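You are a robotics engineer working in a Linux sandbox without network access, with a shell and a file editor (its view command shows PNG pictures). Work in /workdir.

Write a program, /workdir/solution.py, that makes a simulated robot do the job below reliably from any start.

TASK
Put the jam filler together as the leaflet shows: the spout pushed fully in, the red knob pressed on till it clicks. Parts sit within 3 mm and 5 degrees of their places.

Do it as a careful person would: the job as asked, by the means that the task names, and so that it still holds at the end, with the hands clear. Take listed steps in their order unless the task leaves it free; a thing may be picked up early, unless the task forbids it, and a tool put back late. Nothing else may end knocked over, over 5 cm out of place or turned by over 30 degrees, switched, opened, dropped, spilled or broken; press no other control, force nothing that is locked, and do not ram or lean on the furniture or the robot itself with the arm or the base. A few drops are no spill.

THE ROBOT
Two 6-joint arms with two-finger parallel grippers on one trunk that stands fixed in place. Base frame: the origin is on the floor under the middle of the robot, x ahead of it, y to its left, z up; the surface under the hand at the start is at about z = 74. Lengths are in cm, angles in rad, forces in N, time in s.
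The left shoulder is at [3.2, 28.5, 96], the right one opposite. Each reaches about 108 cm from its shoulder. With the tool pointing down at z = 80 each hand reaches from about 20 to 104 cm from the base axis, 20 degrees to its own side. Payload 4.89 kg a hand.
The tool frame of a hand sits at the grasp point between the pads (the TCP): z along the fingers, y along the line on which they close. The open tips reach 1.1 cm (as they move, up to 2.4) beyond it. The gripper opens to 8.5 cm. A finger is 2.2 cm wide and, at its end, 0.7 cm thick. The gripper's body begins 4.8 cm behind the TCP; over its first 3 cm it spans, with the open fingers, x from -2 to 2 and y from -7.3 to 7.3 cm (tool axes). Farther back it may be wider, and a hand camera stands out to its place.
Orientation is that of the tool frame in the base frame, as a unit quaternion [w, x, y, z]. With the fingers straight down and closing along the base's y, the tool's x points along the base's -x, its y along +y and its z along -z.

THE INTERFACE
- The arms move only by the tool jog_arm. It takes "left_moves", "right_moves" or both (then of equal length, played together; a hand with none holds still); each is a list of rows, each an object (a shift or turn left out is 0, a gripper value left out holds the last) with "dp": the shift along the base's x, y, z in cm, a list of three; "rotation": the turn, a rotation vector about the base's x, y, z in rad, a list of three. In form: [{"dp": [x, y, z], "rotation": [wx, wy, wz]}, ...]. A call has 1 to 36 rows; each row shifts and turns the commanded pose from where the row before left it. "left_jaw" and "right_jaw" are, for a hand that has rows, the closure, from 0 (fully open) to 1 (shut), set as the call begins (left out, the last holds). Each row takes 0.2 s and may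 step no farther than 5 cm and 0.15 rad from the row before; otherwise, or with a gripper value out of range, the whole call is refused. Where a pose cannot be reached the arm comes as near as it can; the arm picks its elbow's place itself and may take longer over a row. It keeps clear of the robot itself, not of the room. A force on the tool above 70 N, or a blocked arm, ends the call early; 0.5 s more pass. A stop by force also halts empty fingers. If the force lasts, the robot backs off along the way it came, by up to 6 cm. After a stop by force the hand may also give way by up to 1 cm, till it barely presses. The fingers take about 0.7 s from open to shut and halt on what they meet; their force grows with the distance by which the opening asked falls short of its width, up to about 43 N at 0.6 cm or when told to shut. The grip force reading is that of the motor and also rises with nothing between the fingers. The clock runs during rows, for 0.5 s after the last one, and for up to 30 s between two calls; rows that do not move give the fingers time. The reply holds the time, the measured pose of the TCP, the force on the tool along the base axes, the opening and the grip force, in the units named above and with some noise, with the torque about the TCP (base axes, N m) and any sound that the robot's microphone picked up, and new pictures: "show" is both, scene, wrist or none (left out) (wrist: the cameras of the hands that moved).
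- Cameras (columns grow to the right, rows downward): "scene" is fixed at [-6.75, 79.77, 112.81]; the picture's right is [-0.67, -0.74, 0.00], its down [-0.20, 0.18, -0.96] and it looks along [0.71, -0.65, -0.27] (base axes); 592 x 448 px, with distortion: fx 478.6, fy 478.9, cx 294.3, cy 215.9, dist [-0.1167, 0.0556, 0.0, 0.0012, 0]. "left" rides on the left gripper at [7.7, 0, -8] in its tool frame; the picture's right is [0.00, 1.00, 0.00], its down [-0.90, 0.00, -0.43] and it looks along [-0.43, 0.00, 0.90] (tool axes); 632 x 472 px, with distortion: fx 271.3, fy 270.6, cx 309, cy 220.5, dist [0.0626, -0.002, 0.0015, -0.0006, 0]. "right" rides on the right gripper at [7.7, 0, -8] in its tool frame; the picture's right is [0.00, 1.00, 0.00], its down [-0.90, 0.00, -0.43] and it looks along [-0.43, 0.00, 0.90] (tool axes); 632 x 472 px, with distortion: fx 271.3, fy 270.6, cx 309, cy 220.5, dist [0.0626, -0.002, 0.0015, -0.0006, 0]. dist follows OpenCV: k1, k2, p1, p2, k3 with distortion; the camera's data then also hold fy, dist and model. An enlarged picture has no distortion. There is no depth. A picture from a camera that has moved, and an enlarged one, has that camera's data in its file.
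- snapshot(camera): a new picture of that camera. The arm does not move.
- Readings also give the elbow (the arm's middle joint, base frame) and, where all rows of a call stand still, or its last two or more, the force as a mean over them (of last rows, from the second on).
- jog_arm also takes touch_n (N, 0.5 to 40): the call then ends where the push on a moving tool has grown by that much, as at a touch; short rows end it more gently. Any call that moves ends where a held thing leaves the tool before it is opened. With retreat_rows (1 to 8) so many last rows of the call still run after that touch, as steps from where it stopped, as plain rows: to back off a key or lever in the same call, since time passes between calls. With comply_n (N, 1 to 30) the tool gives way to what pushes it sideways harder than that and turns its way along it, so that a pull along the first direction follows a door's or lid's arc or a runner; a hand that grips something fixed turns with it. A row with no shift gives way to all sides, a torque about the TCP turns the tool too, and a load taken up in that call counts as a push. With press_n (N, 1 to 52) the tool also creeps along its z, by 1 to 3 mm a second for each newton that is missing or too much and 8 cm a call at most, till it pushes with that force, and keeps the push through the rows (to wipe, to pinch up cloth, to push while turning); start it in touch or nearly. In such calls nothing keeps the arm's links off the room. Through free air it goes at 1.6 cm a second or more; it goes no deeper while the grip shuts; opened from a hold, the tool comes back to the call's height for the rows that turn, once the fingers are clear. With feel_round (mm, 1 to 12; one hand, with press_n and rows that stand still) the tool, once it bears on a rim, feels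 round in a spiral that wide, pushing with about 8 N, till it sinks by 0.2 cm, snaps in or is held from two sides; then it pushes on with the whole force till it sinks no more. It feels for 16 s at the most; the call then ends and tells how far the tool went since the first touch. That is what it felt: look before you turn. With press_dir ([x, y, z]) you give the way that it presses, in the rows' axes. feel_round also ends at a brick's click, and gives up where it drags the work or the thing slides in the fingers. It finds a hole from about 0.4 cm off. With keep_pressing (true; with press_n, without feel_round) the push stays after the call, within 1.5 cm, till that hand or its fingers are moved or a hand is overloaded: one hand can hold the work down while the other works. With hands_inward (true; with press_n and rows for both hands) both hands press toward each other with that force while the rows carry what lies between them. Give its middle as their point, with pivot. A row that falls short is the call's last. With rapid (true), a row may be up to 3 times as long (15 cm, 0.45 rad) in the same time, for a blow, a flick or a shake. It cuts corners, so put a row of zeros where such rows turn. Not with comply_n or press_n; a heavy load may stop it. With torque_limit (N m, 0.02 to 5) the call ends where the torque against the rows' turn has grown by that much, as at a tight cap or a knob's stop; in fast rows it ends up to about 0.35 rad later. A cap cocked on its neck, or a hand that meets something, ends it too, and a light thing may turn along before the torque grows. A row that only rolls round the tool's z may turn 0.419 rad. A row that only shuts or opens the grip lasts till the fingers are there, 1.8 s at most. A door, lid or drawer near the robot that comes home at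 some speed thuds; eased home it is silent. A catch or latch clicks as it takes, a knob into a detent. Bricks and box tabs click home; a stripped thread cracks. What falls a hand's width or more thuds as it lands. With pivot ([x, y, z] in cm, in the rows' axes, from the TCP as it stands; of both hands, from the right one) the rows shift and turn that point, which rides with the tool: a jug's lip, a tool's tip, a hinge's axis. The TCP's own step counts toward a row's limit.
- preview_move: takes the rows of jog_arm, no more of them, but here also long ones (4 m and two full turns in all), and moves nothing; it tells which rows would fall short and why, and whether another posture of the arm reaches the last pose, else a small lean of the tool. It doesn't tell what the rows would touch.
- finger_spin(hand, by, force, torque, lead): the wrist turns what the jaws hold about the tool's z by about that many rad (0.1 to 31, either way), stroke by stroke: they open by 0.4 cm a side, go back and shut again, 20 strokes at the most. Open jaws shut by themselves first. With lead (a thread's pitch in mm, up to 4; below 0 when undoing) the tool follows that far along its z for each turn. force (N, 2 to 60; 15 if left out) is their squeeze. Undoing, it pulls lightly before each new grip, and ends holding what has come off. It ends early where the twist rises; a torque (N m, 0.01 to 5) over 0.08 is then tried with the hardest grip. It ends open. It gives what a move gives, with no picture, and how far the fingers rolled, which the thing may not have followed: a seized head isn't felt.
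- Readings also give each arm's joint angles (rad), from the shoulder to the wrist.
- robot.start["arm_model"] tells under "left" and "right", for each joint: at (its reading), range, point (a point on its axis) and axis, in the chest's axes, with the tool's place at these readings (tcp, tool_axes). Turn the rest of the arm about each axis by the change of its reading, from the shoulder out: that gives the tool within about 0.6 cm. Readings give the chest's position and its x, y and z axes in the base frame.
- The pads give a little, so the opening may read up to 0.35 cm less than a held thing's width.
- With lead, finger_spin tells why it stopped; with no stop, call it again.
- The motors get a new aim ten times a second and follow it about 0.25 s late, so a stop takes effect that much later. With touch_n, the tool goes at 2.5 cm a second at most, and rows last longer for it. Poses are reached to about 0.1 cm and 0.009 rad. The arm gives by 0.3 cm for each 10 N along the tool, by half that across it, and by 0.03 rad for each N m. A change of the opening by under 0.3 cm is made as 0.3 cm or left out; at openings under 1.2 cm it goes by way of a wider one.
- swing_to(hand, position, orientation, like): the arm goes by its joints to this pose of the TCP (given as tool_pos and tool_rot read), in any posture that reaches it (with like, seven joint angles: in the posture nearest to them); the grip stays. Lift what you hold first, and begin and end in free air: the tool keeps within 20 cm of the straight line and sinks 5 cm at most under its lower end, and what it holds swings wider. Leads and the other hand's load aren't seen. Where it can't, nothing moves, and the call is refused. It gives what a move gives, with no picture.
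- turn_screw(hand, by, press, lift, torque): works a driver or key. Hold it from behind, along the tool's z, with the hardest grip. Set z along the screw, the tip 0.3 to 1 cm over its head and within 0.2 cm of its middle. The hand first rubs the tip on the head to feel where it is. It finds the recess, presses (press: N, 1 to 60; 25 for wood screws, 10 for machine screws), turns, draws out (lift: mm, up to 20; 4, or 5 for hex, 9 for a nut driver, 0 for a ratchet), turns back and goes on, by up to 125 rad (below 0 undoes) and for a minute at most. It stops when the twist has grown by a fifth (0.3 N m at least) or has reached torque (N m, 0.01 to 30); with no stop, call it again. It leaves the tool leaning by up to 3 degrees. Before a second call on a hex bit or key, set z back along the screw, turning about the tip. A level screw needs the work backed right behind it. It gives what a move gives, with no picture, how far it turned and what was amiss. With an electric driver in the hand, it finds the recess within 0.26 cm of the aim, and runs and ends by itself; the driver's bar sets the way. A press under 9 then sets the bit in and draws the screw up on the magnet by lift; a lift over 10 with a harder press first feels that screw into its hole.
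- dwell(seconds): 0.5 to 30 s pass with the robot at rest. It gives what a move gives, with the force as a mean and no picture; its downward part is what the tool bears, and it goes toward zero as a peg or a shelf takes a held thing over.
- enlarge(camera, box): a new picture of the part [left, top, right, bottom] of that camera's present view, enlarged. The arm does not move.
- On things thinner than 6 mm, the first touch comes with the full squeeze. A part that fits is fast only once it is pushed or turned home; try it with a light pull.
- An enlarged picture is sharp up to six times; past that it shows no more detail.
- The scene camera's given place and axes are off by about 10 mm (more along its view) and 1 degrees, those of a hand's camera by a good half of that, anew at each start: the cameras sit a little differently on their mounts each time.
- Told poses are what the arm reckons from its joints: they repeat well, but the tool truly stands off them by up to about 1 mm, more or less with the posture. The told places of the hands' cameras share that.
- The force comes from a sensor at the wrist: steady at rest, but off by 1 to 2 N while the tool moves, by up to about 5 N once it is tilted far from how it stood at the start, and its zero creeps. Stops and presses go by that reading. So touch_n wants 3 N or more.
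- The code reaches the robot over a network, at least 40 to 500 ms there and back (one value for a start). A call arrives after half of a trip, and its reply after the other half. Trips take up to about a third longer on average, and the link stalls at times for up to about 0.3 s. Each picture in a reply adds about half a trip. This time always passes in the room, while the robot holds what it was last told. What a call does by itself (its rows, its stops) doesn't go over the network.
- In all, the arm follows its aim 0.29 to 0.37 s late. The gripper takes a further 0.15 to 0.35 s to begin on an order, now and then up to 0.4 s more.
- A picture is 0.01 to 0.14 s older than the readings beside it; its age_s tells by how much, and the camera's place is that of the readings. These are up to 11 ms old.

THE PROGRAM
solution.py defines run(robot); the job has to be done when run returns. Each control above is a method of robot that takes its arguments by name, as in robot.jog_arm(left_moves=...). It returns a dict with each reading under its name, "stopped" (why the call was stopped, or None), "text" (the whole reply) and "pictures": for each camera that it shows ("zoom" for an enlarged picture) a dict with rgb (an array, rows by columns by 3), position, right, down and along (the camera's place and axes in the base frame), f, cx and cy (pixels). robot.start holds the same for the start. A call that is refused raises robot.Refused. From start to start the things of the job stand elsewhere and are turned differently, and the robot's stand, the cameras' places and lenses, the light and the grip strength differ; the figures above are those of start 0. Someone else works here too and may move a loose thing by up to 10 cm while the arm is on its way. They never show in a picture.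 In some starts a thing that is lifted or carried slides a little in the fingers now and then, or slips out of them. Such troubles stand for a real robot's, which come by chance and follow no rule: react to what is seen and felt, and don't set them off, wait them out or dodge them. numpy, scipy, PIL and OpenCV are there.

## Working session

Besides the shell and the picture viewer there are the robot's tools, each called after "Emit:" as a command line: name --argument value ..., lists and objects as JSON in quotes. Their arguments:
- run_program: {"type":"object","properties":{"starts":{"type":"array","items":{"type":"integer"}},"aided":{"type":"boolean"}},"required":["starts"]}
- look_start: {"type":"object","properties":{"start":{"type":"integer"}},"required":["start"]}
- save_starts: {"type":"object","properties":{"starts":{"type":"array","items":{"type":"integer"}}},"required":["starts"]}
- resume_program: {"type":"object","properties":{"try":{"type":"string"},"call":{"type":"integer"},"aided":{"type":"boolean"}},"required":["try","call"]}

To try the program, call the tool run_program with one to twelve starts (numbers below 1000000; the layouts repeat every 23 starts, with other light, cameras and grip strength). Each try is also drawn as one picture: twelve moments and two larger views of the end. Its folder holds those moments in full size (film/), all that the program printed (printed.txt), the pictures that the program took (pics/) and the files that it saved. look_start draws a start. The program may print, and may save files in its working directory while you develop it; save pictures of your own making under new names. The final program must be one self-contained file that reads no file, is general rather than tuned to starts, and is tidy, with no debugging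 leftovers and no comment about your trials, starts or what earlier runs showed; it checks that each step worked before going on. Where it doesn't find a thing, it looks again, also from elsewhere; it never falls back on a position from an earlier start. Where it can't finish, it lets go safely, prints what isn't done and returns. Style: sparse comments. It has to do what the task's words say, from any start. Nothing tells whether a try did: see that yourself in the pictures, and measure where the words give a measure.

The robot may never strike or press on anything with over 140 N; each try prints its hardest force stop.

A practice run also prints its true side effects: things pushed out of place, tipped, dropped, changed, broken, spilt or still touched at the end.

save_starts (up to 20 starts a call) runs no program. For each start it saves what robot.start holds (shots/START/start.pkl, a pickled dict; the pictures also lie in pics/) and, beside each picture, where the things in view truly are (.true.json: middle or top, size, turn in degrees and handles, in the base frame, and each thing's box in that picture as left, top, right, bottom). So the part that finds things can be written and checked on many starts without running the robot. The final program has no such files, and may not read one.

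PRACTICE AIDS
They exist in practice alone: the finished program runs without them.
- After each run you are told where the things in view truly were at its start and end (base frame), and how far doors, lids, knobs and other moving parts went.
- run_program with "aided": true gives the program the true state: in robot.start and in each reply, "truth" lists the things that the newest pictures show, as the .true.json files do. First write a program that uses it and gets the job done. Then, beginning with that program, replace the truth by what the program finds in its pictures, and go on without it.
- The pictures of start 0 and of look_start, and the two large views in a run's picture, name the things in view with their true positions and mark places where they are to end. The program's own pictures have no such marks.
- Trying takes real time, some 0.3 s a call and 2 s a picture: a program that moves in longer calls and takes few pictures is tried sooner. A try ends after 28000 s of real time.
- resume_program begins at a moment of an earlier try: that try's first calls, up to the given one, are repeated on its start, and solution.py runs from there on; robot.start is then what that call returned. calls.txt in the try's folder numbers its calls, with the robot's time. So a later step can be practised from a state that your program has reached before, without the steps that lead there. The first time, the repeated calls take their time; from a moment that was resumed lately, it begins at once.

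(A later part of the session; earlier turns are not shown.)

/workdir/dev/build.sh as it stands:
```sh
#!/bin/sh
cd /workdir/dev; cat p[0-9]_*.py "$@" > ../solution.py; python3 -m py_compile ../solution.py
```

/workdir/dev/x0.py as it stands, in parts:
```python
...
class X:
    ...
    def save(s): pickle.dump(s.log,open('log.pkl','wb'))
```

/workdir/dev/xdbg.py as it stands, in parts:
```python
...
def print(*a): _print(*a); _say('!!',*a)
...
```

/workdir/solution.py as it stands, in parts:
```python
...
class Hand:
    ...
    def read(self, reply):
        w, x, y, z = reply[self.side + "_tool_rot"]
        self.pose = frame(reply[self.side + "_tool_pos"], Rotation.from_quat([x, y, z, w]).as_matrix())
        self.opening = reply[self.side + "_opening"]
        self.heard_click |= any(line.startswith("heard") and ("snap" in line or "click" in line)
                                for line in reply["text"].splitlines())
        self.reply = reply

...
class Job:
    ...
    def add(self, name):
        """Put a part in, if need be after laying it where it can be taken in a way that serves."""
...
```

Emit:
run_program --starts '[164,169,178,186,187,196,199,200]' --aided true

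```text
start 164: the program ran to its end; ended at 624 s after 226 calls; force stops 0; side effects: none; picture: runs/032_start164/film.png
truly, at the start (base frame, cm): valve ball middle [64.0, -3.0, 77.0], turned -90.0 degrees; return spring middle [87.1, 3.2, 75.0], turned 90.0 degrees; plunger middle [79.0, -4.0, 81.5], turned -90.0 degrees; jam hopper middle [83.0, -34.2, 79.2], turned 153.0 degrees; hopper cover middle [66.3, -39.1, 76.6], turned 38.0 degrees; filling spout middle [62.5, -14.9, 77.2], turned 173.0 degrees; palm knob middle [57.2, 2.9, 75.5], turned 144.0 degrees; leaflet middle [75.5, 35.0, 87.3], turned -83.0 degrees; filler pump middle [74.5, -16.0, 79.5], turned -90.0 degrees; filler board middle [71.5, -16.0, 75.7], turned -90.0 degrees
truly, at the end (base frame, cm): valve ball middle [76.1, -16.0, 78.8], turned -101.0 degrees; return spring middle [76.1, -16.0, 80.4], turned 98.0 degrees; plunger middle [76.0, -16.0, 88.3], turned -100.0 degrees; jam hopper middle [76.0, -16.1, 86.2], turned 163.0 degrees; hopper cover middle [76.1, -16.1, 90.9], turned 56.0 degrees; filling spout middle [68.9, -16.0, 79.7], turned -51.0 degrees; palm knob middle [76.0, -16.0, 95.0], turned 153.0 degrees; leaflet middle [75.5, 35.0, 87.3], turned -83.0 degrees

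start 169: the program ran to its end; ended at 602 s after 229 calls; force stops 0; side effects: none; picture: runs/032_start169/film.png
truly, at the start (base frame, cm): valve ball middle [69.0, 7.0, 77.0], turned -90.0 degrees; return spring middle [80.4, 16.9, 76.8], turned -43.0 degrees; plunger middle [84.0, 6.0, 81.5], turned -90.0 degrees; jam hopper middle [83.3, -38.6, 77.8], turned -179.0 degrees; hopper cover middle [67.1, -22.4, 76.6], turned -169.0 degrees; filling spout middle [67.5, -4.9, 77.2], turned 177.0 degrees; palm knob middle [76.4, 5.3, 76.7], turned -116.0 degrees; filler pump middle [79.5, -6.0, 79.5], turned -90.0 degrees; filler board middle [76.5, -6.0, 75.7], turned -90.0 degrees; leaflet middle [83.2, 45.7, 87.3], turned -90.0 degrees
truly, at the end (base frame, cm): valve ball middle [81.1, -6.0, 78.8], turned -100.0 degrees; return spring middle [81.0, -6.0, 80.4], turned -28.0 degrees; plunger middle [81.0, -6.0, 88.3], turned -10.0 degrees; jam hopper middle [81.1, -6.0, 86.2], turned 43.0 degrees; hopper cover middle [81.0, -6.0, 90.9], turned -157.0 degrees; filling spout middle [73.9, -6.0, 79.7], turned 74.0 degrees; palm knob middle [81.0, -6.0, 95.0], turned -156.0 degrees

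start 178: the program ran to its end; ended at 751 s after 261 calls; force stops 0; side effects: none; picture: runs/032_start178/film.png
truly, at the start (base frame, cm): valve ball middle [64.0, 7.0, 77.0], turned -90.0 degrees; return spring middle [69.8, 4.3, 76.8], turned 1.0 degrees; plunger middle [79.0, 6.0, 81.5], turned -90.0 degrees; jam hopper middle [89.6, -25.6, 77.7], turned 145.0 degrees; hopper cover middle [63.2, -28.7, 76.6], turned -23.0 degrees; filling spout middle [62.5, -4.9, 77.2], turned 177.0 degrees; palm knob middle [68.2, 24.0, 75.7], turned 166.0 degrees; leaflet middle [74.9, 46.6, 87.3], turned -92.0 degrees; filler pump middle [74.5, -6.0, 79.5], turned -90.0 degrees; filler board middle [71.5, -6.0, 75.7], turned -90.0 degrees
truly, at the end (base frame, cm): valve ball middle [76.0, -6.0, 78.8], turned -86.0 degrees; return spring middle [75.9, -6.0, 80.4], turned -63.0 degrees; plunger middle [76.1, -6.0, 88.3], turned -100.0 degrees; jam hopper middle [76.0, -6.1, 86.2], turned -60.0 degrees; hopper cover middle [76.1, -6.0, 90.9], turned -3.0 degrees; filling spout middle [68.9, -6.0, 79.7], turned 71.0 degrees; palm knob middle [76.1, -6.0, 95.0], turned -125.0 degrees

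start 186: the program ran to its end; ended at 668 s after 248 calls; force stops 0; side effects: none; picture: runs/032_start186/film.png
truly, at the start (base frame, cm): valve ball middle [74.0, 7.0, 77.0], turned -90.0 degrees; return spring middle [76.4, 11.1, 76.8], turned -73.0 degrees; plunger middle [89.0, 6.0, 81.5], turned -90.0 degrees; jam hopper middle [98.8, -27.5, 77.7], turned -115.0 degrees; hopper cover middle [72.6, -32.3, 76.3], turned -140.0 degrees; filling spout middle [72.5, -4.9, 77.2], turned 175.0 degrees; palm knob middle [85.8, 18.8, 76.7], turned -8.0 degrees; leaflet middle [78.7, 45.1, 87.3], turned -85.0 degrees; filler pump middle [84.5, -6.0, 79.5], turned -90.0 degrees; filler board middle [81.5, -6.0, 75.7], turned -90.0 degrees
truly, at the end (base frame, cm): valve ball middle [86.0, -6.0, 78.8], turned -93.0 degrees; return spring middle [86.0, -6.1, 80.4], turned -47.0 degrees; plunger middle [86.0, -6.0, 88.3], turned -90.0 degrees; jam hopper middle [86.0, -6.1, 86.2], turned -7.0 degrees; hopper cover middle [86.0, -6.0, 90.9], turned 88.0 degrees; filling spout middle [78.9, -6.0, 79.7], turned -21.0 degrees; palm knob middle [86.0, -6.0, 95.0], turned -67.0 degrees
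the cover slipped out of the fingers

start 187: the program ran to its end; ended at 621 s after 226 calls; force stops 0; side effects: none; picture: runs/032_start187/film.png
truly, at the start (base frame, cm): valve ball middle [64.0, -3.0, 77.0], turned -90.0 degrees; return spring middle [87.1, 3.2, 75.0], turned 90.0 degrees; plunger middle [79.0, -4.0, 81.5], turned -90.0 degrees; jam hopper middle [83.0, -34.2, 79.2], turned 153.0 degrees; hopper cover middle [66.3, -39.1, 76.6], turned 38.0 degrees; filling spout middle [62.5, -14.9, 77.2], turned 173.0 degrees; palm knob middle [57.2, 2.9, 75.5], turned 144.0 degrees; leaflet middle [75.5, 35.0, 87.3], turned -83.0 degrees; filler pump middle [74.5, -16.0, 79.5], turned -90.0 degrees; filler board middle [71.5, -16.0, 75.7], turned -90.0 degrees
truly, at the end (base frame, cm): valve ball middle [76.0, -16.0, 78.8], turned -97.0 degrees; return spring middle [76.0, -16.0, 80.4], turned 120.0 degrees; plunger middle [76.1, -16.0, 88.3], turned -100.0 degrees; jam hopper middle [76.0, -16.0, 86.2], turned 166.0 degrees; hopper cover middle [76.1, -16.0, 90.9], turned 56.0 degrees; filling spout middle [68.9, -16.0, 79.7], turned 71.0 degrees; palm knob middle [76.1, -16.0, 95.0], turned 153.0 degrees; leaflet middle [75.5, 35.0, 87.3], turned -83.0 degrees

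start 196: the program ran to its end; ended at 879 s after 290 calls; force stops 0; side effects: none; picture: runs/032_start196/film.png
truly, at the start (base frame, cm): valve ball middle [69.0, -3.0, 77.0], turned -90.0 degrees; return spring middle [84.8, 9.8, 76.8], turned 114.0 degrees; plunger middle [84.0, -4.0, 81.5], turned -90.0 degrees; jam hopper middle [95.4, -33.8, 77.7], turned 102.0 degrees; hopper cover middle [66.4, -40.4, 76.4], turned 10.0 degrees; filling spout middle [67.5, -14.9, 77.2], turned 177.0 degrees; palm knob middle [79.9, 14.5, 75.7], turned -109.0 degrees; filler pump middle [79.5, -16.0, 79.5], turned -90.0 degrees; filler board middle [76.5, -16.0, 75.7], turned -90.0 degrees; leaflet middle [78.8, 36.8, 87.3], turned -86.0 degrees
truly, at the end (base frame, cm): valve ball middle [81.0, -16.0, 78.8], turned -97.0 degrees; return spring middle [81.0, -16.0, 80.4], turned 89.0 degrees; jam hopper middle [81.0, -16.0, 86.2], turned -160.0 degrees; hopper cover middle [81.1, -16.0, 90.9], turned 31.0 degrees; filling spout middle [73.9, -16.0, 79.7], turned 71.0 degrees; palm knob middle [81.0, -16.0, 95.0], turned 55.0 degrees
no clear way for the hopper

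start 199: the program ran to its end; ended at 575 s after 224 calls; force stops 0; side effects: none; picture: runs/032_start199/film.png
truly, at the start (base frame, cm): valve ball middle [69.0, -3.0, 77.0], turned -90.0 degrees; return spring middle [83.2, 13.4, 75.2], turned -10.0 degrees; plunger middle [84.0, -4.0, 81.5], turned -90.0 degrees; jam hopper middle [83.6, -49.6, 77.7], turned 23.0 degrees; hopper cover middle [65.3, -37.4, 76.6], turned 74.0 degrees; filling spout middle [67.5, -14.9, 77.2], turned 172.0 degrees; palm knob middle [62.0, -23.0, 75.5], turned 135.0 degrees; leaflet middle [82.0, 35.5, 87.3], turned -90.0 degrees; filler pump middle [79.5, -16.0, 79.5], turned -90.0 degrees; filler board middle [76.5, -16.0, 75.7], turned -90.0 degrees
truly, at the end (base frame, cm): valve ball middle [81.0, -16.0, 78.8], turned -102.0 degrees; return spring middle [81.0, -16.0, 80.4], turned -117.0 degrees; plunger middle [81.0, -16.0, 88.3], turned -100.0 degrees; jam hopper middle [81.0, -16.0, 86.2], turned -124.0 degrees; hopper cover middle [81.1, -16.0, 90.9], turned 94.0 degrees; filling spout middle [73.9, -16.0, 79.7], turned 7.0 degrees; palm knob middle [81.0, -16.0, 95.0], turned 145.0 degrees

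start 200: the program ran to its end; ended at 736 s after 259 calls; force stops 0; side effects: none; picture: runs/032_start200/film.png
truly, at the start (base frame, cm): valve ball middle [64.0, 2.0, 77.0], turned -90.0 degrees; return spring middle [70.4, 9.8, 76.8], turned 45.0 degrees; plunger middle [79.0, 1.0, 81.5], turned -90.0 degrees; jam hopper middle [80.4, -27.8, 79.2], turned -169.0 degrees; hopper cover middle [61.9, -39.0, 76.2], turned 27.0 degrees; filling spout middle [62.5, -9.9, 77.2], turned 174.0 degrees; palm knob middle [89.1, 3.1, 75.7], turned 20.0 degrees; leaflet middle [76.4, 39.4, 87.3], turned -91.0 degrees; filler board middle [71.5, -11.0, 75.7], turned -90.0 degrees; filler pump middle [74.5, -11.0, 79.5], turned -90.0 degrees
truly, at the end (base frame, cm): valve ball middle [76.0, -11.0, 78.8], turned -109.0 degrees; return spring middle [76.0, -11.0, 80.4], turned 25.0 degrees; plunger middle [76.0, -11.0, 88.3], turned -100.0 degrees; jam hopper middle [76.0, -11.0, 86.2], turned -153.0 degrees; hopper cover middle [76.1, -11.0, 90.9], turned 58.0 degrees; filling spout middle [68.9, -11.0, 79.7], turned 72.0 degrees; palm knob middle [76.0, -11.0, 95.0], turned -154.0 degrees; leaflet middle [76.4, 39.4, 87.3], turned -91.0 degrees
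```

```bash
cd /workdir; python3 -W ignore dev/lg.py runs/032*
```

```text
== 032_start164
[38 66s] stock ball,plunger,spout,cover,knob,hopper,spring
[45 115s] plan ball:right w1.6 th0 sp2 p0.4 z[-0.0,-0.0,-1.0]
[70 193s]    miss left [-0.29,0.17,0.12] [0.001,0.004,0.002] 32 {'pace': 4.2}
[71 193s] plan spring:right w2.1 th70 sp2 p1.4 z[0.3,-0.0,-0.9]
[79 243s] picked 0.17 moved [-0.0,0.14,-0.0] open 2.04 28.0
[83 255s] aligned spring [0.15,0.29] dhold [0.14,-0.05,-0.03] 0.9 err[0.08,-0.04,0.08] tilt 1/179 far
[191 542s]    miss right [-0.13,-0.07,-0.28] [-0.003,-0.002,0.001] 5 {'pace': 4.2}
[226 624s] end
== 032_start169
[38 59s] stock ball,plunger,spout,cover,knob,hopper,spring
[118 310s] plan hopper:right w4.12 th80 sp2 p1.1 z[-0.0,-0.3,-0.9]
[188 497s]    miss right [-0.06,0.05,-0.38] [-0.003,0.005,0.001] 4 {'pace': 4.2}
[229 602s] end
== 032_start178
[38 62s] stock ball,plunger,spout,cover,knob,hopper,spring
[45 109s] plan ball:right w1.6 th0 sp2 p0.4 z[-0.0,-0.0,-1.0]
[78 200s] picked 0.2 moved [0.11,0.09,-0.01] open 2.03 29.6
[120 310s] plan hopper:right w4.12 th80 sp2 p1.5 z[0.3,-0.4,-0.9]
[130 348s]    miss right [-0.13,-0.15,-0.27] [0.001,0.003,0.002] 41 {'pace': 3.0}
[182 496s] plan knob:right w3.6 th150 sp2 p2.1 z[0.0,0.2,-1.0]
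[195 564s] set down
[199 573s] plan knob:right w3.6 th30 sp2 p0.4 z[0.8,-0.3,-0.5]
[261 751s] end
== 032_start186
[38 64s] stock ball,plunger,spout,cover,knob,hopper,spring
[59 144s] aligned ball [0.44,0.78] dhold [-0.15,0.01,0.11] 22.9 err[0.26,0.15,-0.31] tilt 23/0 close
[115 310s]    miss right [-0.04,-0.05,-0.38] [-0.003,0.004,-0.003] 8 {'pace': 4.2}
[121 324s] plan hopper:right w4.12 th80 sp2 p1.5 z[0.2,-0.4,-0.9]
[131 371s]    miss right [-0.04,0.19,-0.27] [0.002,-0.005,-0.001] 76 {'pace': 3.0}
[140 391s]    joints right [-0.07,1.48,0.22,0.42,0.26,0.28] [-0.07,1.48,0.21,0.41,0.25,0.28] False
[156 433s]    jog right F [0.0,-0.1,0.1] open 0.0 row 5 (right hand): the held thing left the tool []
[157 436s]   last fit [0.81]
[157 436s] !! the cover slipped out of the fingers
[160 439s] seated cover False [0.56,-0.01] [0.42,0.35,-1.17] 0.4 err[11.83,22.87,13.13] tilt 0/0
[210 576s]    miss left [-0.0,-0.01,-0.34] [0.004,0.002,0.004] 7 {'pace': 4.2}
[248 668s] end
== 032_start187
[38 68s] stock ball,plunger,spout,cover,knob,hopper,spring
[71 192s] plan spring:right w2.1 th70 sp2 p1.4 z[0.3,-0.0,-0.9]
[79 243s] picked 0.19 moved [0.07,0.03,-0.01] open 2.03 34.2
[136 397s]   ready off [-0.04,-0.01,0.16]
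[156 441s] aligned cover [0.7,0.65] dhold [0.1,0.04,0.51] 0.1 err[-0.09,-0.09,0.06] tilt 0/0 far
[226 621s] end
== 032_start196
[38 68s] stock ball,plunger,spout,cover,knob,hopper,spring
[126 358s] plan hopper:right w4.12 th80 sp2 p1.5 z[0.3,0.4,-0.9]
[137 391s] aligned hopper [0.79,0.77] dhold [-0.07,0.06,-0.39] 28.6 err[0.05,0.2,-0.3] tilt 29/28 far
[137 391s]   last fit [0.1,0.03]
[137 391s] !! no clear way for the hopper
[142 418s] set down
[146 425s] seated hopper False [0.06,0.03] [-0.27,-0.07,0.21] 3.2 err[10.83,11.62,7.33] tilt 3/61
[151 437s] plan hopper:right w0.4 th40 sp2 p0.6 z[0.3,-0.1,-0.9]
[161 469s] aligned hopper [0.73,0.69] dhold [-0.02,0.19,0.11] 1.1 err[0.12,0.09,-0.3] tilt 1/1 far
[209 610s] plan knob:right w3.6 th150 sp2 p2.5 z[0.2,0.3,-0.9]
[222 683s] set down
[226 692s] plan knob:right w3.6 th-40 sp2 p0.6 z[0.4,-0.6,-0.7]
[247 762s]    miss right [-0.04,0.07,-0.26] [-0.001,-0.002,-0.002] 12 {'pace': 4.2}
[290 879s] end
== 032_start199
[38 58s] stock ball,plunger,spout,cover,knob,hopper,spring
[71 183s] plan spring:right w2.1 th75 sp2 p1.5 z[0.0,0.4,-0.9]
[111 305s]   ready off [-0.15,-0.01,0.02]
[121 328s] plan hopper:right w4.12 th80 sp2 p1.1 z[-0.0,-0.3,-0.9]
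[224 575s] end
== 032_start200
[38 60s] stock ball,plunger,spout,cover,knob,hopper,spring
[184 490s] plan knob:right w3.6 th150 sp2 p2.1 z[0.1,0.2,-1.0]
[194 556s]    miss right [-0.27,-0.01,0.02] [0.0,-0.001,0.005] 64 {'pace': 3.0}
[197 566s] set down
[201 573s] plan knob:right w3.6 th-30 sp2 p0.4 z[0.7,-0.6,-0.5]
[259 736s] end
```

View /workdir/runs/032_start196/film.png

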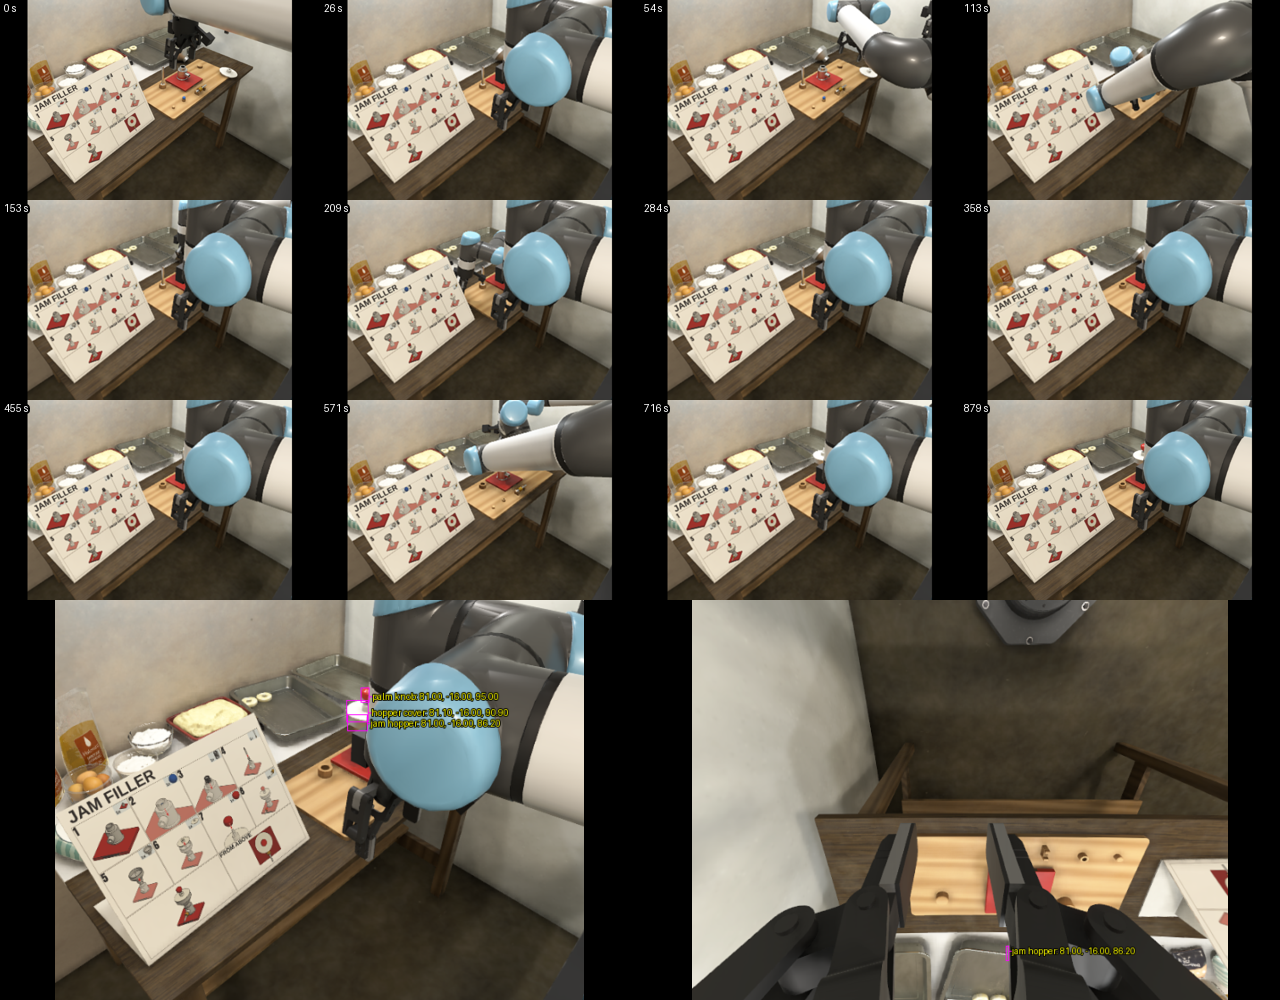

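```bash
cd /workdir; grep -h -A3 "aligned spout.*close" runs/032*/dbg.txt | grep -v "watch\|aligned" | cut -c1-170 | head -30
```

```text
[219 606s]   ready off [0.01, 0.01, 0.02]
[220 612s]    jog right F [-0.8, 0.9, -0.3] open 2.27 stopped in row 23 (right hand): touch []
[220 612s] pushed True release 0 at [0.03, -0.03, -0.01] F [-0.8, 0.9, -0.3]
--
[219 568s]   ready off [0.03, 0.06, -0.06]
[220 574s]    jog right F [-1.4, 0.8, -0.2] open 2.29 stopped in row 22 (right hand): touch []
[220 574s] pushed True release 0 at [0.07, 0.01, -0.03] F [-1.4, 0.8, -0.2]
--
[252 726s]   ready off [-0.01, -0.1, 0.04]
[253 731s]    jog right F [-0.8, -0.7, 0.9] open 2.27 stopped in row 22 (right hand): touch []
[253 731s] pushed True release 0 at [0.07, -0.0, 0.0] F [-0.8, -0.7, 0.9]
--
[241 652s]   ready off [0.03, 0.02, -0.01]
[242 657s]    jog right F [-1.6, 0.9, -0.6] open 2.27 stopped in row 22 (right hand): touch []
[242 657s] pushed True release 0 at [0.02, 0.02, 0.01] F [-1.6, 0.9, -0.6]
--
[219 602s]   ready off [-0.0, 0.03, -0.06]
[220 607s]    jog right F [-0.9, 1.5, -1.0] open 2.29 stopped in row 23 (right hand): touch []
[220 607s] pushed True release 0 at [0.04, 0.02, -0.01] F [-0.9, 1.5, -1.0]
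--
[280 850s]   ready off [-0.02, 0.02, 0.08]
[281 854s]    jog right F [0.6, -1.4, -2.2] open 2.27 stopped in row 21 (right hand): touch []
[281 854s] pushed True release 0 at [0.04, 0.01, -0.03] F [0.6, -1.4, -2.2]
--
[217 557s]   ready off [0.01, 0.01, -0.01]
[218 562s]    jog right F [-1.0, -2.0, -1.3] open 2.27 stopped in row 23 (right hand): touch []
[218 562s] pushed True release 0 at [-0.01, 0.0, -0.05] F [-1.0, -2.0, -1.3]
--
[252 718s]   ready off [-0.0, -0.04, -0.02]
[253 723s]    jog right F [0.1, -1.1, -1.6] open 2.27 stopped in row 22 (right hand): touch []
```

View /workdir/start0/pics/000_left.png

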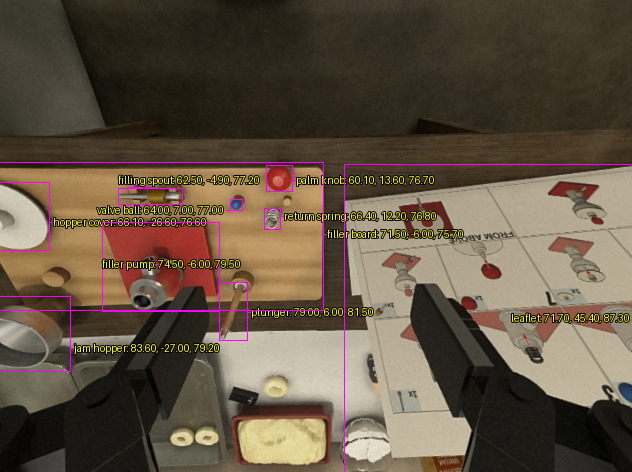

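```bash
cd /workdir; ls runs | head -30; ls runs/00[1-3]*/pics | head -60
```

```text
003_start0
004_start0
005_start0
006_start0
006_start15
006_start2
007_start0
008_start0
009_start0
010_start0
011_start0
012_start0
013_start0
014_start0
015_start0
016_start0
017_start1
017_start10
017_start3
017_start6
017_start7
017_start8
018_start48
018_start57
018_start58
018_start59
018_start60
018_start61
018_start62
018_start63
000_left.json
000_left.png
000_right.json
000_right.png
000_scene.json
000_scene.png
001_zoom.json
001_zoom.png
002_zoom.json
002_zoom.png
003_zoom.json
003_zoom.png
004_zoom.json
004_zoom.png
005_zoom.json
005_zoom.png
006_zoom.json
006_zoom.png
007_zoom.json
007_zoom.png
```

```bash
cd /workdir; python3 - <<'EOF'
from PIL import Image
import glob
fs=sorted(glob.glob('runs/003_start0/pics/00[1-7]_zoom.png'))
W=Image.new('RGB',(592*3,448*2))
for i,f in enumerate(fs[:6]): W.paste(Image.open(f).resize((592,448)),(i%3*592,i//3*448))
W.save('/tmp/a.png')
EOF
```

```text
(no output)
```

View /tmp/a.png

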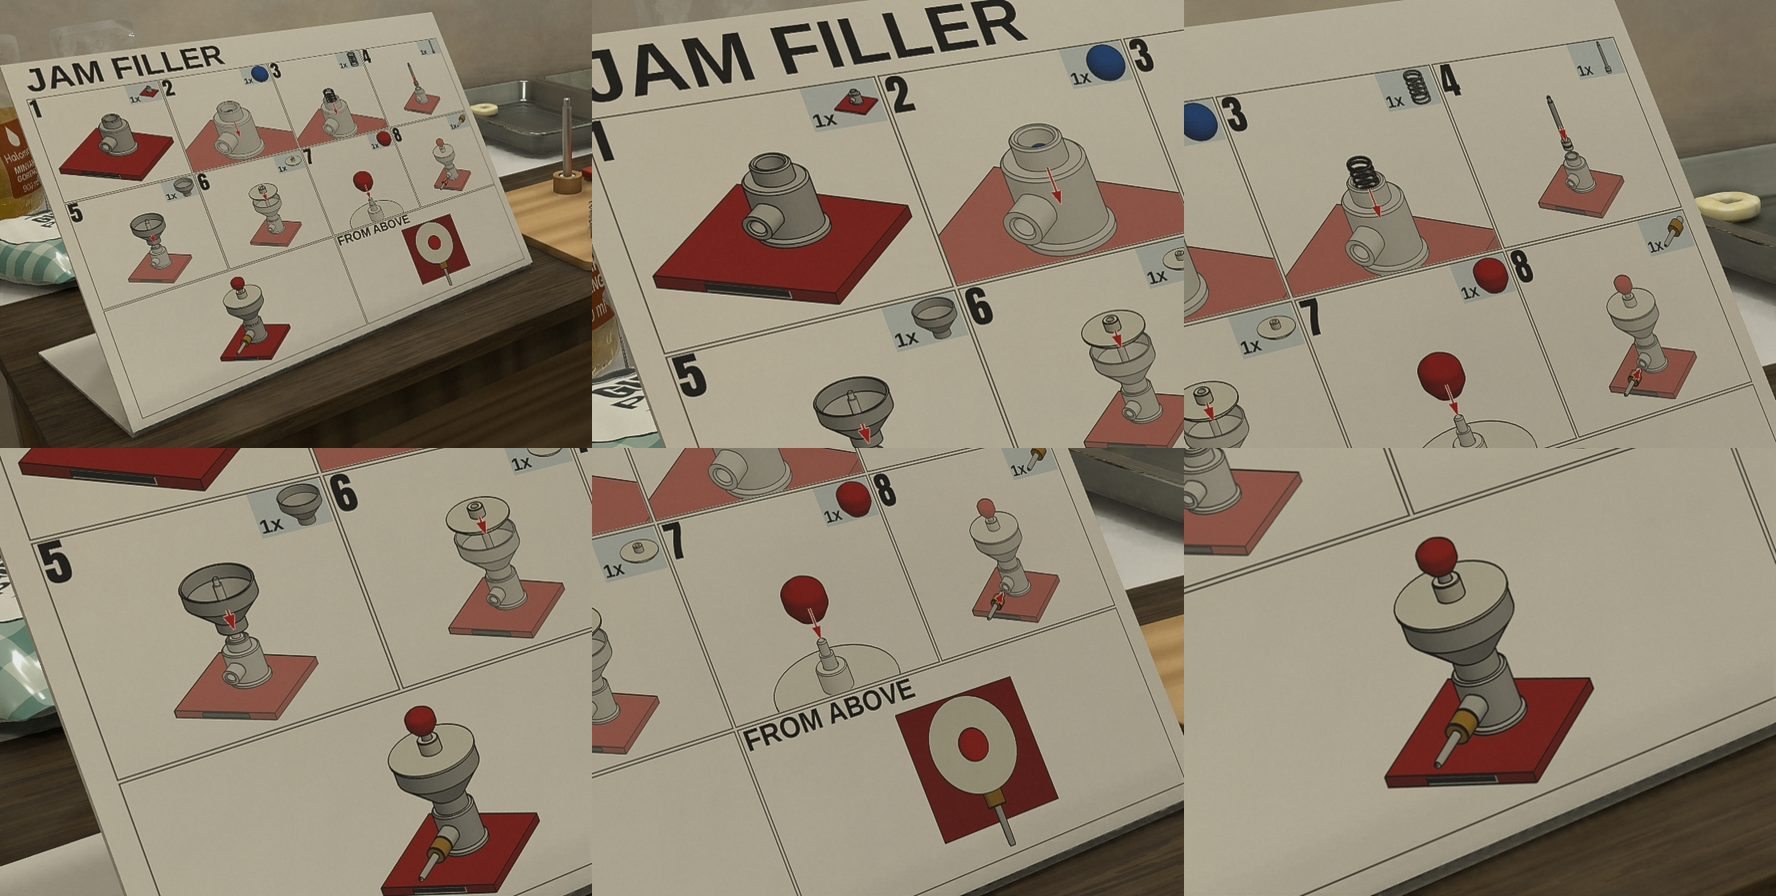

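```bash
cd /workdir; for n in spout cover hopper knob; do echo $n; grep -h "seated $n True" runs/02[678]*/dbg.txt runs/032*/dbg.txt | sed 's/.*\] \[\(.*\)\] \([0-9.]*\) err\(.*\)/\1 | \2 | \3/' | awk '{print $NF}' | sort | uniq -c | tr '\n' ' '; echo; done; grep -h "seated spout True" runs/032*/dbg.txt runs/028*/dbg.txt| cut -c1-130
```

```text
spout
      1 90/93       3 92/93      23 93/93       2 94/93 
cover
     30 0/0 
hopper
     31 0/0 
knob
     17 0/0      29 1/0      10 2/0       2 3/0 
[225 618s] seated spout True [0.46, 0.61] [-0.02, 0.0, -0.16] 2.6 err[-0.02, 0.02, 0.13] tilt 93/93
[227 592s] seated spout True [0.46, 0.59] [-0.04, -0.02, -0.15] 2.9 err[-0.03, -0.01, -0.01] tilt 93/93
[259 742s] seated spout True [0.52, 0.61] [-0.01, 0.03, -0.16] 3.0 err[-0.03, -0.01, 0.02] tilt 93/93
[247 663s] seated spout True [0.44, 0.69] [-0.01, 0.01, -0.16] 2.6 err[0.0, 0.05, 0.04] tilt 93/93
[225 615s] seated spout True [0.36, 0.76] [-0.02, 0.01, -0.17] 3.0 err[-0.02, -0.04, 0.04] tilt 93/93
[288 869s] seated spout True [0.47, 0.69] [-0.01, 0.0, -0.14] 2.9 err[-0.01, 0.02, -0.02] tilt 93/93
[223 569s] seated spout True [0.47, 0.72] [-0.05, -0.01, -0.15] 2.8 err[-0.06, -0.04, -0.04] tilt 93/93
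[258 731s] seated spout True [0.5, 0.67] [-0.02, 0.06, -0.16] 2.8 err[-0.02, 0.01, 0.01] tilt 93/93
[250 685s] seated spout True [0.4, 0.64] [-0.01, -0.03, -0.15] 2.8 err[0.01, 0.08, -0.02] tilt 93/93
[246 676s] seated spout True [0.52, 0.53] [-0.1, -0.06, -0.14] 3.6 err[-0.12, -0.08, 0.05] tilt 94/93
[230 638s] seated spout True [0.47, 0.62] [-0.04, 0.01, -0.16] 3.7 err[0.01, 0.06, 0.02] tilt 94/93
[223 575s] seated spout True [0.48, 0.53] [-0.01, -0.01, -0.12] 2.4 err[-0.04, -0.0, 0.01] tilt 92/93
[292 778s] seated spout True [0.47, 0.63] [-0.02, 0.02, -0.11] 3.0 err[-0.05, 0.07, -0.01] tilt 93/93
[297 847s] seated spout True [0.5, 0.62] [-0.01, -0.01, -0.17] 3.0 err[-0.02, -0.05, 0.02] tilt 93/93
```

```bash
cd /workdir; dev/build.sh; python3 - <<'EOF'
import ast,re,collections
s=open('solution.py').read(); t=ast.parse(s)
defs=set()
for n in ast.walk(t):
    if isinstance(n,(ast.FunctionDef,ast.ClassDef)): defs.add(n.name)
    if isinstance(n,ast.Name) and isinstance(n.ctx,ast.Store): defs.add(n.id)
    if isinstance(n,ast.Attribute) and isinstance(n.ctx,ast.Store): defs.add(n.attr)
loads=collections.Counter([n.id for n in ast.walk(t) if isinstance(n,ast.Name) and isinstance(n.ctx,ast.Load)]+[n.attr for n in ast.walk(t) if isinstance(n,ast.Attribute) and isinstance(n.ctx,ast.Load)])
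print([d for d in defs if not loads[d]])
for f in ast.walk(t):
    if isinstance(f,ast.FunctionDef):
        used={n.id for n in ast.walk(f) if isinstance(n,ast.Name) and isinstance(n.ctx,ast.Load)}
        st={n.id for n in ast.walk(f) if isinstance(n,ast.Name) and isinstance(n.ctx,ast.Store)}|{a.arg for a in f.args.args}
        u=st-used-{'_','self'}
        if u: print(f.name,u)
print([(i+1,len(l)) for i,l in enumerate(s.splitlines()) if len(l)>120])
EOF
dev/build.sh xdbg.py
```

```text
['__init__', 'spacing', 'run', '_']
edges {'eye'}
[(1029, 121), (1205, 123), (1612, 121)]
```

Emit:
run_program --starts '[184,185,188,189,190,191,192,193,194,195,197,198]' --aided true

```text
start 184: the simulator could not run this start; take another

start 185: the simulator could not run this start; take another

start 188: the simulator could not run this start; take another

start 189: the program ran to its end; ended at 731 s after 224 calls; force stops 0; side effects: none; picture: runs/033_start189/film.png
truly, at the start (base frame, cm): valve ball middle [69.0, 2.0, 77.0], turned -90.0 degrees; return spring middle [67.5, 6.4, 76.8], turned -151.0 degrees; plunger middle [84.0, 1.0, 81.5], turned -90.0 degrees; jam hopper middle [85.3, -32.8, 79.2], turned 77.0 degrees; hopper cover middle [67.1, -29.4, 76.6], turned 46.0 degrees; filling spout middle [67.5, -9.9, 77.2], turned 169.0 degrees; palm knob middle [73.3, 5.5, 76.7], turned -72.0 degrees; leaflet middle [78.0, 41.6, 87.3], turned -92.0 degrees; filler pump middle [79.5, -11.0, 79.5], turned -90.0 degrees; filler board middle [76.5, -11.0, 75.7], turned -90.0 degrees
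truly, at the end (base frame, cm): valve ball middle [81.1, -11.0, 78.8], turned -122.0 degrees; return spring middle [81.1, -11.0, 80.4], turned -173.0 degrees; plunger middle [81.0, -11.1, 88.3], turned -20.0 degrees; jam hopper middle [81.0, -11.1, 86.2], turned 98.0 degrees; hopper cover middle [81.1, -11.1, 90.9], turned 55.0 degrees; filling spout middle [73.9, -11.0, 79.7], turned -46.0 degrees; palm knob middle [81.0, -11.1, 95.0], turned -83.0 degrees

start 190: the program ran to its end; ended at 990 s after 281 calls; force stops 0; side effects: none; picture: runs/033_start190/film.png
truly, at the start (base frame, cm): valve ball middle [74.0, 7.0, 77.0], turned -90.0 degrees; return spring middle [67.9, 19.0, 75.6], turned 57.0 degrees; plunger middle [89.0, 6.0, 81.5], turned -90.0 degrees; jam hopper middle [90.8, -31.0, 79.2], turned 12.0 degrees; hopper cover middle [72.9, -22.6, 76.6], turned 144.0 degrees; filling spout middle [72.5, -4.9, 77.2], turned 170.0 degrees; palm knob middle [79.4, 13.9, 76.7], turned -26.0 degrees; filler pump middle [84.5, -6.0, 79.5], turned -90.0 degrees; filler board middle [81.5, -6.0, 75.7], turned -90.0 degrees
truly, at the end (base frame, cm): valve ball middle [86.0, -6.0, 78.8], turned -63.0 degrees; return spring middle [86.0, -6.0, 80.4], turned 40.0 degrees; plunger middle [86.0, -6.0, 88.3], turned -90.0 degrees; jam hopper middle [86.0, -6.0, 86.2], turned 31.0 degrees; hopper cover middle [86.1, -6.0, 90.9], turned 24.0 degrees; filling spout middle [78.9, -6.0, 79.7], turned -12.0 degrees; palm knob middle [86.0, -6.0, 95.0], turned -25.0 degrees
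the right arm did not arrive (stopped in row 10 (right hand): the held thing left the tool; the commanded pose is now the measured one)
the knob slipped out of the fingers

start 191: the program ran to its end; ended at 744 s after 227 calls; force stops 0; side effects: none; picture: runs/033_start191/film.png
truly, at the start (base frame, cm): valve ball middle [74.0, 7.0, 77.0], turned -90.0 degrees; return spring middle [91.3, 14.3, 76.8], turned -6.0 degrees; plunger middle [89.0, 6.0, 81.5], turned -90.0 degrees; jam hopper middle [93.6, -26.6, 79.2], turned 152.0 degrees; hopper cover middle [70.3, -20.9, 76.6], turned 80.0 degrees; filling spout middle [72.5, -4.9, 77.2], turned 172.0 degrees; palm knob middle [68.6, 21.7, 75.5], turned -32.0 degrees; leaflet middle [82.8, 44.4, 87.3], turned -90.0 degrees; filler board middle [81.5, -6.0, 75.7], turned -90.0 degrees; filler pump middle [84.5, -6.0, 79.5], turned -90.0 degrees
truly, at the end (base frame, cm): valve ball middle [86.0, -6.0, 78.8], turned 2.0 degrees; return spring middle [86.0, -6.0, 80.4], turned -12.0 degrees; plunger middle [86.0, -6.0, 88.3], turned -90.0 degrees; jam hopper middle [86.0, -6.0, 86.2], turned 162.0 degrees; hopper cover middle [86.1, -6.0, 90.9], turned -40.0 degrees; filling spout middle [78.9, -6.0, 79.7], turned -23.0 degrees; palm knob middle [86.0, -6.0, 95.0], turned -102.0 degrees

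start 192: the simulator could not run this start; take another

start 193: the program ran to its end; ended at 858 s after 253 calls; force stops 0; side effects: none; picture: runs/033_start193/film.png
truly, at the start (base frame, cm): valve ball middle [64.0, 7.0, 77.0], turned -90.0 degrees; return spring middle [62.7, 11.1, 76.8], turned -84.0 degrees; plunger middle [79.0, 6.0, 81.5], turned -90.0 degrees; jam hopper middle [82.7, -26.3, 79.2], turned 13.0 degrees; hopper cover middle [62.7, -22.7, 76.6], turned -95.0 degrees; filling spout middle [62.5, -4.9, 77.2], turned 169.0 degrees; palm knob middle [81.2, 16.6, 76.7], turned 36.0 degrees; filler pump middle [74.5, -6.0, 79.5], turned -90.0 degrees; leaflet middle [72.9, 46.4, 87.3], turned -91.0 degrees; filler board middle [71.5, -6.0, 75.7], turned -90.0 degrees
truly, at the end (base frame, cm): valve ball middle [76.0, -6.0, 78.8], turned -95.0 degrees; return spring middle [76.0, -6.0, 80.4], turned -119.0 degrees; plunger middle [76.0, -6.0, 88.3], turned -100.0 degrees; jam hopper middle [76.0, -6.1, 86.2], turned 26.0 degrees; hopper cover middle [76.0, -6.0, 90.9], turned -84.0 degrees; filling spout middle [68.9, -6.0, 79.7], turned 72.0 degrees; palm knob middle [76.0, -6.0, 95.0], turned 65.0 degrees; leaflet middle [72.9, 46.4, 87.3], turned -91.0 degrees

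start 194: the program ran to its end; ended at 730 s after 225 calls; force stops 0; side effects: none; picture: runs/033_start194/film.png
truly, at the start (base frame, cm): valve ball middle [64.0, 7.0, 77.0], turned -90.0 degrees; return spring middle [63.4, -14.8, 76.8], turned -53.0 degrees; plunger middle [79.0, 6.0, 81.5], turned -90.0 degrees; jam hopper middle [77.2, -20.4, 79.2], turned 179.0 degrees; hopper cover middle [63.3, -32.9, 76.4], turned -78.0 degrees; filling spout middle [62.5, -4.9, 77.2], turned 174.0 degrees; palm knob middle [85.7, 7.0, 75.5], turned -45.0 degrees; leaflet middle [68.1, 45.4, 87.3], turned -91.0 degrees; filler pump middle [74.5, -6.0, 79.5], turned -90.0 degrees; filler board middle [71.5, -6.0, 75.7], turned -90.0 degrees
truly, at the end (base frame, cm): valve ball middle [76.0, -6.0, 78.8], turned -105.0 degrees; return spring middle [76.0, -6.0, 80.4], turned -46.0 degrees; plunger middle [76.0, -6.0, 88.3], turned -100.0 degrees; jam hopper middle [76.0, -6.0, 86.2], turned -180.0 degrees; hopper cover middle [76.0, -6.0, 90.9], turned -49.0 degrees; filling spout middle [68.9, -6.0, 79.7], turned 75.0 degrees; palm knob middle [76.0, -6.0, 95.0], turned -115.0 degrees; leaflet middle [68.1, 45.4, 87.3], turned -91.0 degrees

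start 195: the program ran to its end; ended at 863 s after 260 calls; force stops 0; side effects: none; picture: runs/033_start195/film.png
truly, at the start (base frame, cm): valve ball middle [64.0, -3.0, 77.0], turned -90.0 degrees; return spring middle [74.7, -1.3, 76.8], turned -100.0 degrees; plunger middle [79.0, -4.0, 81.5], turned -90.0 degrees; jam hopper middle [80.8, -39.3, 79.2], turned 27.0 degrees; hopper cover middle [64.7, -42.9, 76.4], turned -119.0 degrees; filling spout middle [62.6, -14.9, 77.2], turned 180.0 degrees; palm knob middle [79.7, 2.0, 76.7], turned 10.0 degrees; leaflet middle [71.7, 34.5, 87.3], turned -88.0 degrees; filler pump middle [74.5, -16.0, 79.5], turned -90.0 degrees; filler board middle [71.5, -16.0, 75.7], turned -90.0 degrees
truly, at the end (base frame, cm): valve ball middle [76.0, -16.0, 78.8], turned -102.0 degrees; return spring middle [75.9, -16.1, 80.4], turned 129.0 degrees; plunger middle [76.1, -16.0, 88.3], turned -100.0 degrees; jam hopper middle [76.1, -16.0, 86.2], turned 39.0 degrees; hopper cover middle [76.1, -16.0, 90.9], turned -89.0 degrees; filling spout middle [68.9, -16.0, 79.7], turned 66.0 degrees; palm knob middle [76.1, -16.0, 95.0], turned -20.0 degrees; leaflet middle [71.7, 34.5, 87.3], turned -88.0 degrees
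the spring is not where it was

start 197: the simulator could not run this start; take another

start 198: the simulator could not run this start; take another
```

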